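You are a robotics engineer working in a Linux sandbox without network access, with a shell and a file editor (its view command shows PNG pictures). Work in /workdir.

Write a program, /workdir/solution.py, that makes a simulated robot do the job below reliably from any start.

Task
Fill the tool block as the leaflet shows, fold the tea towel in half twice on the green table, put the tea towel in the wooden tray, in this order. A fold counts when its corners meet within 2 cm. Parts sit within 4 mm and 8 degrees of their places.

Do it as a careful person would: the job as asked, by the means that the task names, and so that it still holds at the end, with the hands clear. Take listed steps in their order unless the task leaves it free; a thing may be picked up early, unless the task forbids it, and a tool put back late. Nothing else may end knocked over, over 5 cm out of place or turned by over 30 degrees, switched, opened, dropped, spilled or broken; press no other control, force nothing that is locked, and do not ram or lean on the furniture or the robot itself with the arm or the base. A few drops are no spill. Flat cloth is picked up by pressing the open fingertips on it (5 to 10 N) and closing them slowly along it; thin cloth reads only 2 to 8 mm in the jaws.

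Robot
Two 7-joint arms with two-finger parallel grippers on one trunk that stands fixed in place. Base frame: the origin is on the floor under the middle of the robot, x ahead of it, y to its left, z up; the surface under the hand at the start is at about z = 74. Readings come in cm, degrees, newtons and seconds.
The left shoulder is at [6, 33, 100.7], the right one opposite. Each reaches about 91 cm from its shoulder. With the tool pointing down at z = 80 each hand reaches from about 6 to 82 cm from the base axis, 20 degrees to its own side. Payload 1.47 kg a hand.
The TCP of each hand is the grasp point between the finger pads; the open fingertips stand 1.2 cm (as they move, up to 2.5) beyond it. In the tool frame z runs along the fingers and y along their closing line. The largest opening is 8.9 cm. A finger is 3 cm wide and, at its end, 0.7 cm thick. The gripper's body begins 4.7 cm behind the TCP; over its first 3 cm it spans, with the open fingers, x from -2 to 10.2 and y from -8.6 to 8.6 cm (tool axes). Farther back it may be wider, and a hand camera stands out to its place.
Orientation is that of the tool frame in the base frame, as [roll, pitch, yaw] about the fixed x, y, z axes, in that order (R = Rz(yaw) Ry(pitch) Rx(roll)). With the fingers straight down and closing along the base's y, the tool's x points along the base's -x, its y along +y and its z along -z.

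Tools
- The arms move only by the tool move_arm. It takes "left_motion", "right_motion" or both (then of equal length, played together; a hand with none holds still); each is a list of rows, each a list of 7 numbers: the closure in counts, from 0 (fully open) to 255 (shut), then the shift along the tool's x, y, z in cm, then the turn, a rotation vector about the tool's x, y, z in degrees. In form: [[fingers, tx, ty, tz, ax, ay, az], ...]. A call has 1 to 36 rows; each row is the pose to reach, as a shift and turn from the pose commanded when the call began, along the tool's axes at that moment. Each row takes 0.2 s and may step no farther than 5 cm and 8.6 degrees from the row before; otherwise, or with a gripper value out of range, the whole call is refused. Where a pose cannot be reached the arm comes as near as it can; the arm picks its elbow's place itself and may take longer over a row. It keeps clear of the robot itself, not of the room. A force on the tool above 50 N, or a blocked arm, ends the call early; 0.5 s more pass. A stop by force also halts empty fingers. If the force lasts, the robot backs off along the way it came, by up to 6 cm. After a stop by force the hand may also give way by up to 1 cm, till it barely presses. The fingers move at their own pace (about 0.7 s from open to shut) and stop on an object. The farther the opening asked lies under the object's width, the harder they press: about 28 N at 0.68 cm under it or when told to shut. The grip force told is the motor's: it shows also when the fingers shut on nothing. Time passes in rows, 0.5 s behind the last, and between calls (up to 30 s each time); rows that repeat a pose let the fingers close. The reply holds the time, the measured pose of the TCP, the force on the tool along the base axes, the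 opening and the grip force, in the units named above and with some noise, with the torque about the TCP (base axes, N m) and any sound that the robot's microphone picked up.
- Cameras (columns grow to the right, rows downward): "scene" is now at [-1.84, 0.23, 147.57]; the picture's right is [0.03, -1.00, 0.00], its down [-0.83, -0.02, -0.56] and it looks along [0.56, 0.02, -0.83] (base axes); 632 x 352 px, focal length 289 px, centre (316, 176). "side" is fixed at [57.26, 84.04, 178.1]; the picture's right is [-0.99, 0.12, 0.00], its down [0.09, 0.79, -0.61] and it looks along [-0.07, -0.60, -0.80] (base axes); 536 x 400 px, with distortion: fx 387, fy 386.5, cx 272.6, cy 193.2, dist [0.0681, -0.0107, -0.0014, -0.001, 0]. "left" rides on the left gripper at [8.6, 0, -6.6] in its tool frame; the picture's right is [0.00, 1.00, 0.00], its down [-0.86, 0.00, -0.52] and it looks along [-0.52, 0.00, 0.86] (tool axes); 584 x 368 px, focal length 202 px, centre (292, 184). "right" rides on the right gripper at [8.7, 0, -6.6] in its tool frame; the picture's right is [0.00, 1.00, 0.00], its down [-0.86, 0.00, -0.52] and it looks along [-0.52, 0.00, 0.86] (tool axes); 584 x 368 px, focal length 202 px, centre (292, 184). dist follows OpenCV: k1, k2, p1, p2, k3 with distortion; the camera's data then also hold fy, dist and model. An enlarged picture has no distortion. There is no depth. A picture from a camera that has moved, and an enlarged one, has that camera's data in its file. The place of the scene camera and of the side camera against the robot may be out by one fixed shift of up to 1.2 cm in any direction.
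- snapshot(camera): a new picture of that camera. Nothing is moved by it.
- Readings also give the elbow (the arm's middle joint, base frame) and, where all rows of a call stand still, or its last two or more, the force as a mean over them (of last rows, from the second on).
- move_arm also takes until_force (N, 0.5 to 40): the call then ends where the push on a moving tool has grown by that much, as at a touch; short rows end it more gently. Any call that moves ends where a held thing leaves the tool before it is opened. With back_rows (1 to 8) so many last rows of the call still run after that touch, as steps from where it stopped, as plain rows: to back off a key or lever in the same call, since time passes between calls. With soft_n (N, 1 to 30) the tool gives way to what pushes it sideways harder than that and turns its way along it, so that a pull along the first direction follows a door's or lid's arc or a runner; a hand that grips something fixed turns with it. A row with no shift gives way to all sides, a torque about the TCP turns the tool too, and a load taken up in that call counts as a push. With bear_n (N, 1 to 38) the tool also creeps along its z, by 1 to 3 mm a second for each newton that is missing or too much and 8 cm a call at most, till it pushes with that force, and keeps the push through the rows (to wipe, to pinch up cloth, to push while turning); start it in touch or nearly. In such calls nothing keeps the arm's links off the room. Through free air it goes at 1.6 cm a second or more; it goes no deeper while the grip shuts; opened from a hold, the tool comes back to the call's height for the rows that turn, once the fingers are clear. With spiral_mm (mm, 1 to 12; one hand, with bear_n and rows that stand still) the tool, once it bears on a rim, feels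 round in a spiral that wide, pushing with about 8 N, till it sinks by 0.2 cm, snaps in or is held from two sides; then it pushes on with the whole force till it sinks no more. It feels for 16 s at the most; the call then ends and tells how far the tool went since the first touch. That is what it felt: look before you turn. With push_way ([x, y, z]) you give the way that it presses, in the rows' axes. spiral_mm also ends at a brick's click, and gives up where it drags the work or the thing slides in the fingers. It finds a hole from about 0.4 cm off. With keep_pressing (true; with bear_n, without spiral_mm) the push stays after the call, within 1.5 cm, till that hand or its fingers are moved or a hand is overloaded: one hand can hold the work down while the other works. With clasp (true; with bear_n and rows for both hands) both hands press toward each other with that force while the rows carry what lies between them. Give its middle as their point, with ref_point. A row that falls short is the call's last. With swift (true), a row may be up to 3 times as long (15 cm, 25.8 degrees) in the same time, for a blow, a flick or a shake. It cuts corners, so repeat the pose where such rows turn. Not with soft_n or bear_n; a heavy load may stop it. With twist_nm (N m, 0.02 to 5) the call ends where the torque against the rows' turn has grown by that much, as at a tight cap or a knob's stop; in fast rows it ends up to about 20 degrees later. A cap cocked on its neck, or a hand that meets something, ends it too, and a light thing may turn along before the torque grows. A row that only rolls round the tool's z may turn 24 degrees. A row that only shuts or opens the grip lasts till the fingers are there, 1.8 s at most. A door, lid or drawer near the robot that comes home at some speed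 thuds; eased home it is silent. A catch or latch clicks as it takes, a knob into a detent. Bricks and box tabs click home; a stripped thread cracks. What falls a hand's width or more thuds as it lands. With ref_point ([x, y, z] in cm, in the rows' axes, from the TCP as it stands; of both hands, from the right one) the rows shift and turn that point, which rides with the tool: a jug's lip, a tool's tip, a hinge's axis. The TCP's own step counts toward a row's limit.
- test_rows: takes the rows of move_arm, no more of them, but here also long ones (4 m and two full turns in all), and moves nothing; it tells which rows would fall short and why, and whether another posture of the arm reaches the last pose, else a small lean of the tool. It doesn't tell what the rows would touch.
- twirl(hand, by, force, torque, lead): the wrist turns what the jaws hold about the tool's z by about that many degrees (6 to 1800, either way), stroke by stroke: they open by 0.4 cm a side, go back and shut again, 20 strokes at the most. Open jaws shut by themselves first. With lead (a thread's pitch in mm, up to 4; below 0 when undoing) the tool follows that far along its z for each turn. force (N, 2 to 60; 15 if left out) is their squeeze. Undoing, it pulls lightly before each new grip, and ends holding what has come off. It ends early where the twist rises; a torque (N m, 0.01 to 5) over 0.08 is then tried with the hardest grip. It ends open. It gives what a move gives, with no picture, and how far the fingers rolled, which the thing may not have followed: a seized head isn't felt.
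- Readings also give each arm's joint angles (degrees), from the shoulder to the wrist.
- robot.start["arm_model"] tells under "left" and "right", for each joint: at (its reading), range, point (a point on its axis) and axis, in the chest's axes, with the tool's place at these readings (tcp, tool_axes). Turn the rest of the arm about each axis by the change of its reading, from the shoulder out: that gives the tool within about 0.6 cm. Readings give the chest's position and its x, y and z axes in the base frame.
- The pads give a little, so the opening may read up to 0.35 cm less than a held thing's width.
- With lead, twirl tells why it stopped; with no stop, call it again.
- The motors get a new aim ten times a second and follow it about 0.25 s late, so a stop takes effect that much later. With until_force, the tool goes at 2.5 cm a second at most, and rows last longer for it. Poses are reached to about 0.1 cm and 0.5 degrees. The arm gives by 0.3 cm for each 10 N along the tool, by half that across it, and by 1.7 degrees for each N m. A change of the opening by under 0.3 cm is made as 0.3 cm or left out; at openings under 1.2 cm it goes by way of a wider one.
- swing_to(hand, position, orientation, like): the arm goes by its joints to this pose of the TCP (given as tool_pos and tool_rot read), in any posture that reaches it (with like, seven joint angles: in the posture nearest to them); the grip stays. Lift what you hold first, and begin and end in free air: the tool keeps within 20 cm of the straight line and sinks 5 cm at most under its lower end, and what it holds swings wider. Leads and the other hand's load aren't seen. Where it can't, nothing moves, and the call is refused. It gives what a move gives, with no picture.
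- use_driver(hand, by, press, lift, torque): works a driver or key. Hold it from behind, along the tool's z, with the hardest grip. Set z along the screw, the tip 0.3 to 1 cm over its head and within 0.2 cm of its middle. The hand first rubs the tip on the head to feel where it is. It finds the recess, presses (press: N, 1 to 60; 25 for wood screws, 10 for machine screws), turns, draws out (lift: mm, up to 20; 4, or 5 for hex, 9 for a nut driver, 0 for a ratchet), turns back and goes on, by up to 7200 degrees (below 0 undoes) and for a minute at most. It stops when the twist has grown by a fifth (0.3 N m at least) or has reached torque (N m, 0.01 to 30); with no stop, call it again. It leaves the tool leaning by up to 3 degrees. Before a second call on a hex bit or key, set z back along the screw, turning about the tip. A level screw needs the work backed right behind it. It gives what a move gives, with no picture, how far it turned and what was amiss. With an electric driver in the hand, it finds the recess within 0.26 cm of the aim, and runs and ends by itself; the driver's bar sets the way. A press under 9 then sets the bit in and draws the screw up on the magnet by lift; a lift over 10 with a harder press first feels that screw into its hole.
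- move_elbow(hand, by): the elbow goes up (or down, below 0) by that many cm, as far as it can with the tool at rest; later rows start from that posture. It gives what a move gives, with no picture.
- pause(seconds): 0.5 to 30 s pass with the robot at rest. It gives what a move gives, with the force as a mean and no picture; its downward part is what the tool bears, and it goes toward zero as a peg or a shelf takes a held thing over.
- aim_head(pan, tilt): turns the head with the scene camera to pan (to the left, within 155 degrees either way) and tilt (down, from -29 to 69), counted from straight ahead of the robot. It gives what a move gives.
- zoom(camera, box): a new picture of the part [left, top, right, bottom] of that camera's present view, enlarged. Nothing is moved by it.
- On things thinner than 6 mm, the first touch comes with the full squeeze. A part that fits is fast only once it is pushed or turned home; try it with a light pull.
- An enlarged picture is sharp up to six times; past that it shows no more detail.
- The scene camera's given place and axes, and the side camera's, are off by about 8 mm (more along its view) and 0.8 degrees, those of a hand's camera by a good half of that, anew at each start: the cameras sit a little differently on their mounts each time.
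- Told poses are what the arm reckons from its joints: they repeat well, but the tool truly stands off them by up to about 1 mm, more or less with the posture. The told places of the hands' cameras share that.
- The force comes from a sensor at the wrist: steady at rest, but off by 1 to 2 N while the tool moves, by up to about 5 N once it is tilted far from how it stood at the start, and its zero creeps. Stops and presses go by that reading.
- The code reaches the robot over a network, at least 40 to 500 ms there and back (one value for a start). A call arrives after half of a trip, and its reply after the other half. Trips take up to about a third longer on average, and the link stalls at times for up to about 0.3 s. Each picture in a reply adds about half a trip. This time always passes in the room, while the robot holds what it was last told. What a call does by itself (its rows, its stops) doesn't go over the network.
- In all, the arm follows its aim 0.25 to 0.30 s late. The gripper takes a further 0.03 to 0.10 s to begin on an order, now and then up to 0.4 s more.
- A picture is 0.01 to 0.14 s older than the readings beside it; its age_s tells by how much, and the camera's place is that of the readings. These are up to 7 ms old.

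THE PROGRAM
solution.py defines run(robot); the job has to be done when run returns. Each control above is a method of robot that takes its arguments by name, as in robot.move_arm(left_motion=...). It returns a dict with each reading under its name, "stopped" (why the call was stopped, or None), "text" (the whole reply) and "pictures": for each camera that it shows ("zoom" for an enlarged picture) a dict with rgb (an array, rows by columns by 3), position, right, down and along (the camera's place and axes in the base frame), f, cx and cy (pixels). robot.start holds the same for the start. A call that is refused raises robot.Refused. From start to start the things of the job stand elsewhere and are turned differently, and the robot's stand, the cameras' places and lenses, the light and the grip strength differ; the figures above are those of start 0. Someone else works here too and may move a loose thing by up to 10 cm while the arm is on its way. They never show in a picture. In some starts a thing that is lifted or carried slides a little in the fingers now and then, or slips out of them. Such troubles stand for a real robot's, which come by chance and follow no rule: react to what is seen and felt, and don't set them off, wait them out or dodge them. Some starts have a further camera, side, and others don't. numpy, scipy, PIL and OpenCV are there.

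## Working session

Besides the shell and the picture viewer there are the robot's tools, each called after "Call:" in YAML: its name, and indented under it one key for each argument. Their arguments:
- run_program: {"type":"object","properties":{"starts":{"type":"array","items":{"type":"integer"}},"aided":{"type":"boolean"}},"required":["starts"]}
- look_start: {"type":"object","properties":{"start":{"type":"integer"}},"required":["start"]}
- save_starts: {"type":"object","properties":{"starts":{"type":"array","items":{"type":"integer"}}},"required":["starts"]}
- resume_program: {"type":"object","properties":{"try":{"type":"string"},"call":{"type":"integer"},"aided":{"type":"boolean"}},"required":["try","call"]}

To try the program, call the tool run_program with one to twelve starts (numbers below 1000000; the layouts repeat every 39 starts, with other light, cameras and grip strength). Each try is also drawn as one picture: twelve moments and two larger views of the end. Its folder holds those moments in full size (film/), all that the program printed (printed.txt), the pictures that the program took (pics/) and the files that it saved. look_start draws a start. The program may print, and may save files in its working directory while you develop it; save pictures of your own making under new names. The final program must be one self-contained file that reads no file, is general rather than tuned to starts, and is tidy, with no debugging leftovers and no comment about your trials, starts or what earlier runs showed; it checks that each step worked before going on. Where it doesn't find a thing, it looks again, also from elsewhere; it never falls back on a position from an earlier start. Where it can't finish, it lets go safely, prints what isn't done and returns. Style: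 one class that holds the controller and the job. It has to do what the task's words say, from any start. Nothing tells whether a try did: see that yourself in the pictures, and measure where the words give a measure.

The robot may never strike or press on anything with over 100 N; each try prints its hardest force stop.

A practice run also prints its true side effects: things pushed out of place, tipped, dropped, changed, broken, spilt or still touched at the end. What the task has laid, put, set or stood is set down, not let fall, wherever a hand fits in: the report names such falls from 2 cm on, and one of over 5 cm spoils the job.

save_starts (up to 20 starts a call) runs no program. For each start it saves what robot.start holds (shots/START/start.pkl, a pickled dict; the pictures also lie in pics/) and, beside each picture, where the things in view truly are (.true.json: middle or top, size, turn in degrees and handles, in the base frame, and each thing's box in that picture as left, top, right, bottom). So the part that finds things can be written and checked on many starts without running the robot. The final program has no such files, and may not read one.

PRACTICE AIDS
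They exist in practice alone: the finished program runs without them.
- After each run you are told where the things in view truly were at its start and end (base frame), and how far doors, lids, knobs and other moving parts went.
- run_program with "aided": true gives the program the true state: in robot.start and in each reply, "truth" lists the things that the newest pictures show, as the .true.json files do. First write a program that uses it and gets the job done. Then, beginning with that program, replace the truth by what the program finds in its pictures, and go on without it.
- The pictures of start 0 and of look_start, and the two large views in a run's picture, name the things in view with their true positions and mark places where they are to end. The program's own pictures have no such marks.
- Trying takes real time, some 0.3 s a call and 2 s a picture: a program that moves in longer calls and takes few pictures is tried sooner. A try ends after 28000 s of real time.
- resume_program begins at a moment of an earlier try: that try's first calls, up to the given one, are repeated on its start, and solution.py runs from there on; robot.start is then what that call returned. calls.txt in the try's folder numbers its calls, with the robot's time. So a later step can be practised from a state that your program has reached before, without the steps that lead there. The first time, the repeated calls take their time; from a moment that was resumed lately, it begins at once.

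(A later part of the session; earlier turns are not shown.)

View /workdir/view/a.png

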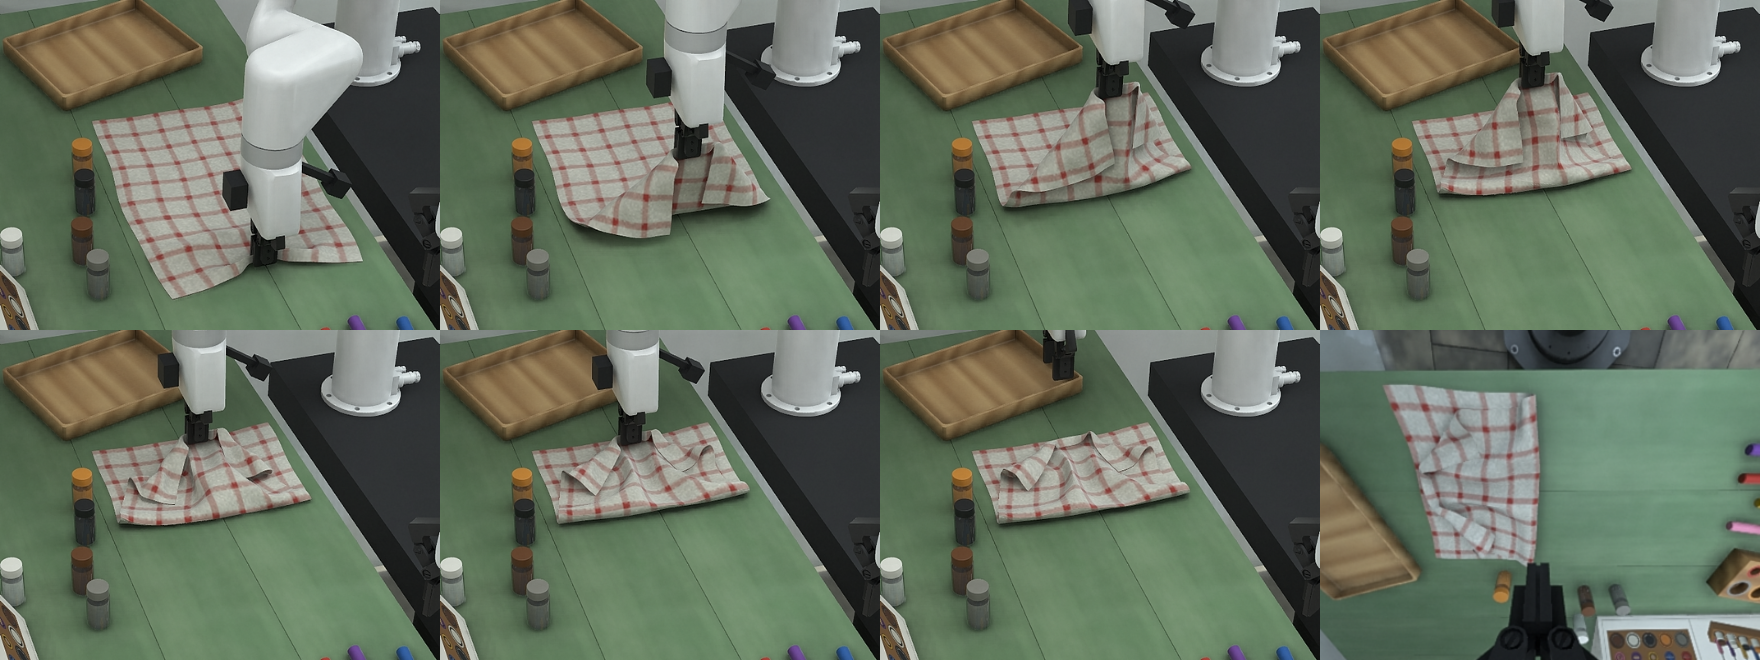

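```bash
cd /workdir; wc -l src/*.py; cat src/a_head.py; sed -n 725,1100p src/e_job.py
```

```text
    93 src/a_head.py
   322 src/b_geo.py
   405 src/c_find.py
   264 src/d_arm.py
   990 src/e_job.py
     4 src/z_tail.py
  2078 total
"""Fill the tool block, fold the tea towel twice and lay it in the wooden tray.

Lengths are in cm and angles in degrees (joint angles in radians). Places are in the base frame,
unless they are said to be in the hand's frame or in a thing's own. A hand pose is a pair
(position, rotation matrix); the pose of a thing that stands on the table is (x, y, yaw).
"""
from collections import Counter
from functools import lru_cache, partial
from itertools import compress, cycle, islice, product
from types import SimpleNamespace as Record

import cv2
import numpy as np
from scipy import ndimage
from scipy.optimize import least_squares
from scipy.spatial.transform import Rotation

X, Y, Z = np.eye(3)
DOWN = np.diag([-1.0, 1.0, -1.0])
HANDS = ("left", "right")
OTHER = {"left": "right", "right": "left"}
FULL_OPENING = 8.9
LIFT = 2.5
LINK_RADIUS = 7.0
STRETCHED = np.radians(36)
TABLE = 74.0
TABLE_SIZE = (78.0, 118.0)

# The leaflet: each part goes into the hole with the ring of its own colour. First the tools,
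# handle down and flat heads in line with the row, then the vials, cap up.
TOOLS = {"red": "spade", "blue": "rake", "yellow": "tamper", "purple": "brush", "pink": "dibber"}
VIALS = {"grey": "gravel vial", "orange": "sand vial", "black": "charcoal vial",
         "white": "chalk vial", "brown": "bark vial"}
NAMES = {**TOOLS, **VIALS}
FLAT_HEADS = ("red", "blue", "purple")
TOOL = Record(radius=0.75, outline=0.77, length=15.2, handle=8.4, hole_depth=3.2, ring=1.385, row=2.65,
              grip=5.8, gap=0.13, slide=3.5, hover=5.0, release=1.3)
VIAL = Record(radius=1.5, length=6.0, filling=1.33, cap_radius=1.37, cap=1.2, hole_depth=1.6, ring=2.09, row=-1.75,
              grip=3.4, gap=0.45, slide=1.9, hover=5.5, release=0.55)
KIND = {**dict.fromkeys(TOOLS, TOOL), **dict.fromkeys(VIALS, VIAL)}
BLOCK_SIZE = np.array([24.0, 9.2, 4.0])
HOLES = {colour: np.array([4.7 * (i % 5 - 2), kind.row, BLOCK_SIZE[2]])
         for i, (colour, kind) in enumerate(KIND.items())}
LEAFLET_SIZE = np.array([19.3, 42.0, 26.5])
TRAY_SIZE = np.array([26.0, 20.0, 2.8])
TRAY_FLOOR = 0.5
TOWEL_SIZE = np.array([40.3, 28.1])
FOLDED_SIZES = np.array([TOWEL_SIZE, (40.3, 14.4), (20.3, 14.6)])

# Cloth is pinched by an edge. The inner fingertip pins it, so far in (bite), while the outer one
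# comes along the table and turns the edge up. For each number of folds: the bite, the press (N),
# how high the inner fingertip then stands on the layers, and its share of the press (see load_share).
PINCHES = (Record(bite=4.0, press=7, step=0.0, share=None), Record(bite=3.4, press=7, step=0.21, share=0.5),
           Record(bite=5.5, press=12, step=0.27, share=0.2))
INSET = 6.0
RELEASE = 4.2
BERTH = 22.5

# Strokes that lay the turned-up edge flat again, best first: their reach and the hand's tilt.
STROKES = ((7, 0), (7, 15), (7, 30), (6.3, 30), (5.5, 30), (4, 30))

# The way over the tray's rim: shares of its length, and heights above the table.
CROSSING = ((0.15, 5.5), (0.65, 5.5), (0.9, 4.2), (1, 2.5))

# Places from which a hand looks over the table: x, y, height above the table and yaw.
VIEWPOINTS = (("left", 42, 32, 28, 10), ("right", 38, -28, 32, -5), ("left", 56, 8, 26, -5),
              ("right", 56, -18, 26, 0), ("left", 36, 4, 34, -10), ("left", 56, 46, 26, 25),
              ("right", 54, -36, 26, -30), ("right", 66, -8, 24, 5), ("left", 40, 20, 24, 90),
              ("right", 42, -8, 24, -90), ("left", 44, 40, 24, 170), ("right", 44, -20, 24, -170))

# Colours, with the table's green as the white balance: hue (None for greys) and its tolerance,
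# range of saturation, range of log brightness against the table nearby.
COLOURS = {
    "green": (-131, 30, (0.13, 0.6), (-1.2, 0.6)),
    "red": (-5, 15, (0.44, 3.0), (-1.8, 0.7)),
    "blue": (126, 22, (0.28, 3.0), (-1.8, 0.8)),
    "yellow": (-79, 9, (0.50, 3.0), (-1.0, 0.9)),
    "purple": (62, 19, (0.28, 3.0), (-1.8, 0.8)),
    "pink": (25, 15, (0.22, 0.9), (-0.9, 1.0)),
    "orange": (-61, 10, (0.50, 1.8), (-0.6, 0.8)),
    "brown": (-36, 18, (0.16, 0.9), (-1.4, 0.15)),
    "grey": (None, 0, (-1, 0.11), (-0.17, 0.47)),
    "white": (None, 0, (-1, 0.11), (0.47, 2.0)),
    "black": (None, 0, (-1, 0.16), (-4.0, -0.17)),
    "wood": (-55, 14, (0.24, 0.9), (-1.3, 0.7)),
    "paper": (None, 0, (-1, 0.15), (0.0, 2.0)),
    "stripe": (-6, 26, (0.08, 1.0), (-0.6, 1.0)),
}
NEUTRAL = np.array([0.19, 0.22], np.float32)

# Views from above share one grid over everything within reach: rows along x, columns along y.
CELL = 0.25
GRID = np.stack(np.meshgrid(np.arange(15, 115, CELL), np.arange(-85, 75, CELL), indexing="ij"), axis=-1)
            except self.troubles as trouble:
                print(f"Trying again: {trouble}.")
                self.failures[colour] += 1
                self.unfound = set()
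                setbacks += 1
                if setbacks > 24:
                    break
        raise RuntimeError("the tool block isn't filled")

    # ------------------------------------------------------------------------------------ the towel

    def look_at_towel(self):
        """The corners of the towel, seen from above it; the tray is noted on the way."""
        self.park("left")
        self.set_opening("right", 0.0)
        for shift in ((0, 0, 0), (0, 0, 5), (-4, -10, 8), (6, 10, 8)):
            x, y = self.where("towel")[:2]
            spot = np.array([max(x - 4, 33), np.clip(y + shift[1], self.where("right edge") + 25, 15), TABLE + 27])
            self.travel("right", (spot + np.multiply(shift, X + Z), hand_axes(0)))
            pic = self.picture("right")
            self.note_tray(pic)

            def allowed(points):
                return self.open_table(points, 0, ("block", "leaflet")) & self.before_leaflet(pic, points)

            self.remember("towel", *find_towel(pic, allowed), moved=True)
            in_tray = within_footprint(self.where("tray"), TRAY_SIZE, self.where("towel"))
            corners = towel_corners(pic, allowed, 1.3 if in_tray else 0.3)
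            if corners is not None:
                return corners
        raise RuntimeError("the towel isn't in sight")

    def check_towel(self, corners):
        if not towel_lies_at(self.picture("right"), corners, 1.5 + 0.3 * self.failures["towel"]):
            raise RuntimeError("the towel isn't where it was seen")

    def load_share(self, hand, edge, rest):
        """How the fingertips share the press: from -1 (all on the outer one) to 1 (all on the inner)."""
        force, torque = self.wrench(hand) - rest
        torque = 100 * torque - np.cross(self.pose(hand)[1][:, 2] * fingertip(edge.opening), force)
        return np.clip(torque @ np.cross(edge.inward, Z) / (max(force[2], 3) * edge.opening / 2), -1, 1)

    def wrench(self, hand):
        return np.array([self.reading[f"{hand}_ft_force"], self.reading[f"{hand}_ft_torque"]])

    def press_on(self, poses, force):
        """Presses the fingertips on the towel at these poses; gives how far they sank beyond them."""
        self.glide({hand: [shifted(pose, 0.6 * Z)] for hand, pose in poses.items()}, 2.0)
        self.send({hand: [self.pose(hand)] * 7 for hand in poses}, bear_n=force)
        sunk = {hand: self.pose(hand)[0] - pose[0] for hand, pose in poses.items()}
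        if max(abs(shift[2]) for shift in sunk.values()) > 0.7:
            raise RuntimeError("the fingertips don't rest on the towel")
        return sunk

    def pinch(self, edges, onward, corners, folds):
        """Pinches all layers of the towel at an edge for each hand, in postures that can go onward."""
        way, step = PINCHES[folds], PINCHES[folds].step
        for hand, edge in edges.items():
            down = pinch_pose(edge, edge.opening, step)
            self.opening[hand] = edge.opening
            self.travel(hand, shifted(down, 8 * Z), [down, *onward[hand]])
        self.check_towel(corners)
        rest = self.wrench("right")
        for tries_left in (2, 1, 0):
            sunk = self.press_on({hand: pinch_pose(edge, edge.opening, step) for hand, edge in edges.items()}, way.press)
            fault = self.load_share("right", edges["right"], rest) - way.share if folds else 0
            if not tries_left or abs(fault) < 0.4:
                break
            step += 0.13 * fault
        openings = np.r_[np.arange(edges["right"].opening - 0.4, 0, -0.4), 0, 0, 0]
        self.opening.update(dict.fromkeys(edges, openings))
        if self.send({hand: [shifted(pinch_pose(edge, opening, step), sunk[hand]) for opening in openings]
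                      for hand, edge in edges.items()}, bear_n=way.press):
            self.send({hand: [self.pose(hand)] * 3 for hand in edges})
        if min(map(self.width, edges)) < 0.1:
            raise RuntimeError("the fingers took no cloth")

    def draw(self, ways, step=1.5):
        """Moves the pinched towel, which has to stay in the fingers."""
        stopped = self.glide(ways, step)
        if stopped or min(map(self.width, ways)) < 0.1:
            raise RuntimeError(f"the towel didn't come along ({stopped or 'the fingers are empty'})")

    def release_cloth(self, hands, inward=None, drop=0.0):
        """Opens the fingers slowly, strokes the turned-up edge flat along inward, and lifts the hands."""
        self.opening.update(dict.fromkeys(hands, np.linspace(1.5, RELEASE, 5)))
        self.send({hand: [self.pose(hand)] * 5 for hand in hands})
        if inward is not None:
            bodies = self.obstacles("right", ["other arm"])[1:]
            for reach, tilt in STROKES:
                ways = {hand: stroke_way(self.pose(hand), inward, reach, drop, tilt) for hand in hands}
                if all(hand_clearance(way, RELEASE, bodies) > -0.3 for way in ways.values()):
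                    break
            self.glide(ways, 0.7)
        self.lift_off(hands)

    def lift_off(self, hands):
        for _ in range(3):
            ways = {hand: [shifted(self.pose(hand), max(TABLE + 12 - self.pose(hand)[0][2], 1) * Z)] for hand in hands}
            if not self.glide(ways, 3.0):
                return

    def slide_towel(self, poses, corners):
        """The right hand presses its open fingertips on the towel and slides it through these poses on the table."""
        self.opening["right"] = opening = FULL_OPENING - 0.5
        way = [tip_pose(place(pose, 0.2 * Z), hand_axes(pose[2] - 90), opening) for pose in poses]
        self.travel("right", shifted(way[0], 8 * Z), way)
        self.check_towel(corners)
        sunk = self.press_on({"right": way[0]}, 8)["right"]
        self.glide({"right": [shifted(pose, sunk) for pose in way[1:]]}, 1.2, bear_n=8)
        self.lift_off(["right"])

    def pull_for(self, corners):
        """How far the open towel is drawn away from the robot and the table's edge before it is folded."""
        near = corners[:, 0].min()
        return max(2.0, 30 - near, self.where("near edge") + 3.5 - near)

    def lack_of_room(self, corners, folds):
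        """By how much the tray is in the way of the towel's right edge, once that is drawn off the table's edge."""
        near_right, far_right, _, near_left = corners
        leftward, pull = unit(near_left - near_right), 0 if folds else self.pull_for(corners)
        rim = outline_of(tray_corners(self.where("tray")), 0) - near_right
        along, gap = rim @ np.cross(leftward, Z), rim @ -leftward
        return np.max(0.8 - gap, where=(along > 0) & (along < norm(far_right - near_right) + pull), initial=0)

    def draw_aside(self, corners, folds):
        """Slides the towel away from the tray by its left end."""
        near_right, _, far_left, near_left = corners
        leftward = unit(near_left - near_right)
        spots = [(near_left + far_left) / 2 + way * leftward for way in (-3, self.lack_of_room(corners, folds) - 2)]
        self.slide_towel([(*spot[:2], heading(leftward) - 90) for spot in spots], corners)

    def fold_lengthwise(self, corners):
        """Both hands draw the towel a little off the table's edge and lay its far edge on the near one."""
        near_right, far_right, far_left, near_left = corners
        leftward = unit(far_left + near_left - far_right - near_right)
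        inward, half = np.cross(Z, leftward), TOWEL_SIZE / 2
        middle = (far_left + far_right) / 2 + inward * half[1]
        edges, ways, pull = {}, {}, self.pull_for(corners)
        for hand in ("right", "left"):
            side = self.arms[hand].side
            line = middle + side * leftward * (half[0] - INSET)
            edge = edges[hand] = cloth_edge(side, line - inward * half[1], inward, 0)
            start = edge.spot - inward * (pull + 0.5)
            end = line + inward * (half[1] - edge.bite - pull + 0.95 - 0.5 * side) - 0.85 * leftward
            ways[hand] = [tip_pose(start + 0.8 * Z, edge.axes), *fold_way(start, end, 10, 1.2, edge.axes)]
        self.pinch(edges, {hand: [*way, shifted(way[-1], 7 * inward)] for hand, way in ways.items()}, corners, 0)
        self.draw({hand: way[:1] for hand, way in ways.items()}, 1.0)
        self.draw({hand: way[1:] for hand, way in ways.items()})
        self.release_cloth(HANDS, inward, 0.3)
        self.remember("towel", np.r_[(middle + inward * (half[1] / 2 - pull))[:2], heading(leftward)], 1, True)

    def fold_across(self, corners):
        """The right hand lays the left end of the once folded towel on its right end."""
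        near_right, far_right, far_left, near_left = corners
        inward = unit(near_right - near_left)
        away = np.cross(Z, inward)
        edge = cloth_edge(-1, near_left + INSET * away, inward, 1)
        end = near_right + (INSET - 0.3) * away - (edge.bite + 0.35) * inward
        way = fold_way(edge.spot - 0.5 * inward, end, 15, 2.0, edge.axes)
        stroked = stroke_way(way[-1], inward, 7, 0.5, 0)[-1]
        self.pinch({"right": edge}, {"right": [*way, stroked, shifted(stroked, 8 * Z)]}, corners, 1)
        self.draw({"right": way})
        self.release_cloth(["right"], inward, 0.5)
        self.remember("towel", np.r_[(corners.mean(axis=0) + 10 * inward)[:2], heading(inward)], 1, True)

    def berth(self):
        """The pose for the folded towel beside the tray's left rim, with its closed edge toward it."""
        x, y, yaw = self.where("tray")
        pose = np.array([x, y, wrap(yaw, 180)])
        near = place(pose, box_corners((*FOLDED_SIZES[2], 0)) + BERTH * Y)[:, 0].min()
        return np.r_[place(pose, (max(self.where("near edge") - near, 0), BERTH, 0))[:2], pose[2]]

    def bring_to_tray(self, corners, pose):
        """Slides the folded towel from its pose to its berth, turning it where it has room for that."""
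        berth = self.berth()
        leftward = turn(Z, berth[2]) @ Y * (1, 1, 0)
        clear = pose + leftward * max((berth - pose) @ leftward + 3.5, 0)
        self.slide_towel([pose, clear, berth + 3.5 * leftward, berth], corners)
        self.remember("towel", berth, 1, True)

    def lay_in_tray(self, corners):
        """The right hand draws the folded towel by its closed edge into the tray, once it lies ready for that."""
        first, last = closed_edge(corners)
        along, tray = unit(last - first), self.where("tray")
        pose, berth = np.r_[corners.mean(axis=0)[:2], heading(along)], self.berth()
        ready = within_footprint(berth, np.array([5, 2.4]), pose) and abs(pose[2] - berth[2]) < 8
        if not ready and not within_footprint(tray, TRAY_SIZE, outline_of(corners, -1)).any():
            return self.bring_to_tray(corners, pose)
        middle = (first + last) / 2 - 0.6 * along
        edge = cloth_edge(1, middle + Z * TRAY_FLOOR * within_footprint(tray, TRAY_SIZE, middle), np.cross(Z, along), 2)
        self.pinch({"right": edge}, {"right": tray_way(edge, corners, tray)}, corners, 2)
        self.draw({"right": [tip_pose(edge.spot + back * edge.inward + up * Z, edge.axes) for back, up in ((0, 2), (1.2, 5))]})
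        pic = self.picture("right")
        if not edge_is_lifted(pic, edge):
            self.draw({"right": [tip_pose(edge.spot + 2 * Z, edge.axes)]})
            raise RuntimeError("the lower layers stayed on the table")
        self.note_tray(pic)
        self.draw({"right": tray_way(edge, corners, self.where("tray"))})
        self.release_cloth(["right"])
        self.remember("towel", self.where("tray"), 1, True)

    def put_towel_away(self):
        """Folds the towel twice and lays it in the tray, choosing each step by how the towel lies."""
        for _ in range(14):
            try:
                corners, slack = self.look_at_towel(), 0.5 * self.failures["towel"]
                folds = folds_of(corners, 2.2 + slack)
                if within_footprint(self.where("tray"), TRAY_SIZE, corners, 1.0).all():
                    return
                if folds is None:
                    raise RuntimeError("the towel lies askew")
                if folds < 2 and self.lack_of_room(corners, folds) > 0.5 + slack:
                    self.draw_aside(corners, folds)
                else:
                    (self.fold_lengthwise, self.fold_across, self.lay_in_tray)[folds](corners)
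            except self.troubles as trouble:
                print(f"Trying again: {trouble}.")
                self.failures["towel"] += 1
                low = [hand for hand in HANDS if self.pose(hand)[0][2] < TABLE + 10]
                if low:
                    self.release_cloth(low)
        raise RuntimeError("the tea towel isn't folded and in the tray")

    # ------------------------------------------------------------------------------- the whole job

    def look_round(self):
        scene = self.robot.start["pictures"]["scene"]
        self.note_edges(develop(scene, np.array(scene["position"]), np.zeros(6)), 6)
        for hand in HANDS:
            self.calibrate(hand)
        pictures = {hand: self.picture(hand, self.robot.start["pictures"][hand]) for hand in HANDS}
        for hand, pic in pictures.items():
            self.note_furniture(pic, hand)
        for pic in pictures.values():
            self.note_parts(pic)
        self.survey(4)

    def put_loads_down(self):
        """Sets down what the hands still hold, on a free spot if there is a way to one."""
        for hand in HANDS:
            try:
                if self.load[hand]:
                    self.load[hand].aside = True
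                    self.deliver(hand)
            except self.troubles as trouble:
                print(f"Setting it down where it is: {trouble}.")
                if self.load[hand]:
                    self.set_down(hand, self.pose(hand)[0][2] - TABLE)

    def run(self):
        steps = [("looking over the table", self.look_round), ("filling the tool block", self.fill_block),
                 ("folding the tea towel and laying it in the tray", self.put_towel_away)]
        try:
            while steps:
                steps[0][1]()
                steps.pop(0)
            print("The job is done.")
        except self.troubles as trouble:
            print(f"Giving up: {trouble}. Not done: {'; '.join(name for name, _ in steps)}.")
            try:
                self.put_loads_down()
                for hand in HANDS:
                    self.park(hand)
            except self.troubles as last:
                print(f"The hands stay where they are: {last}.")
```

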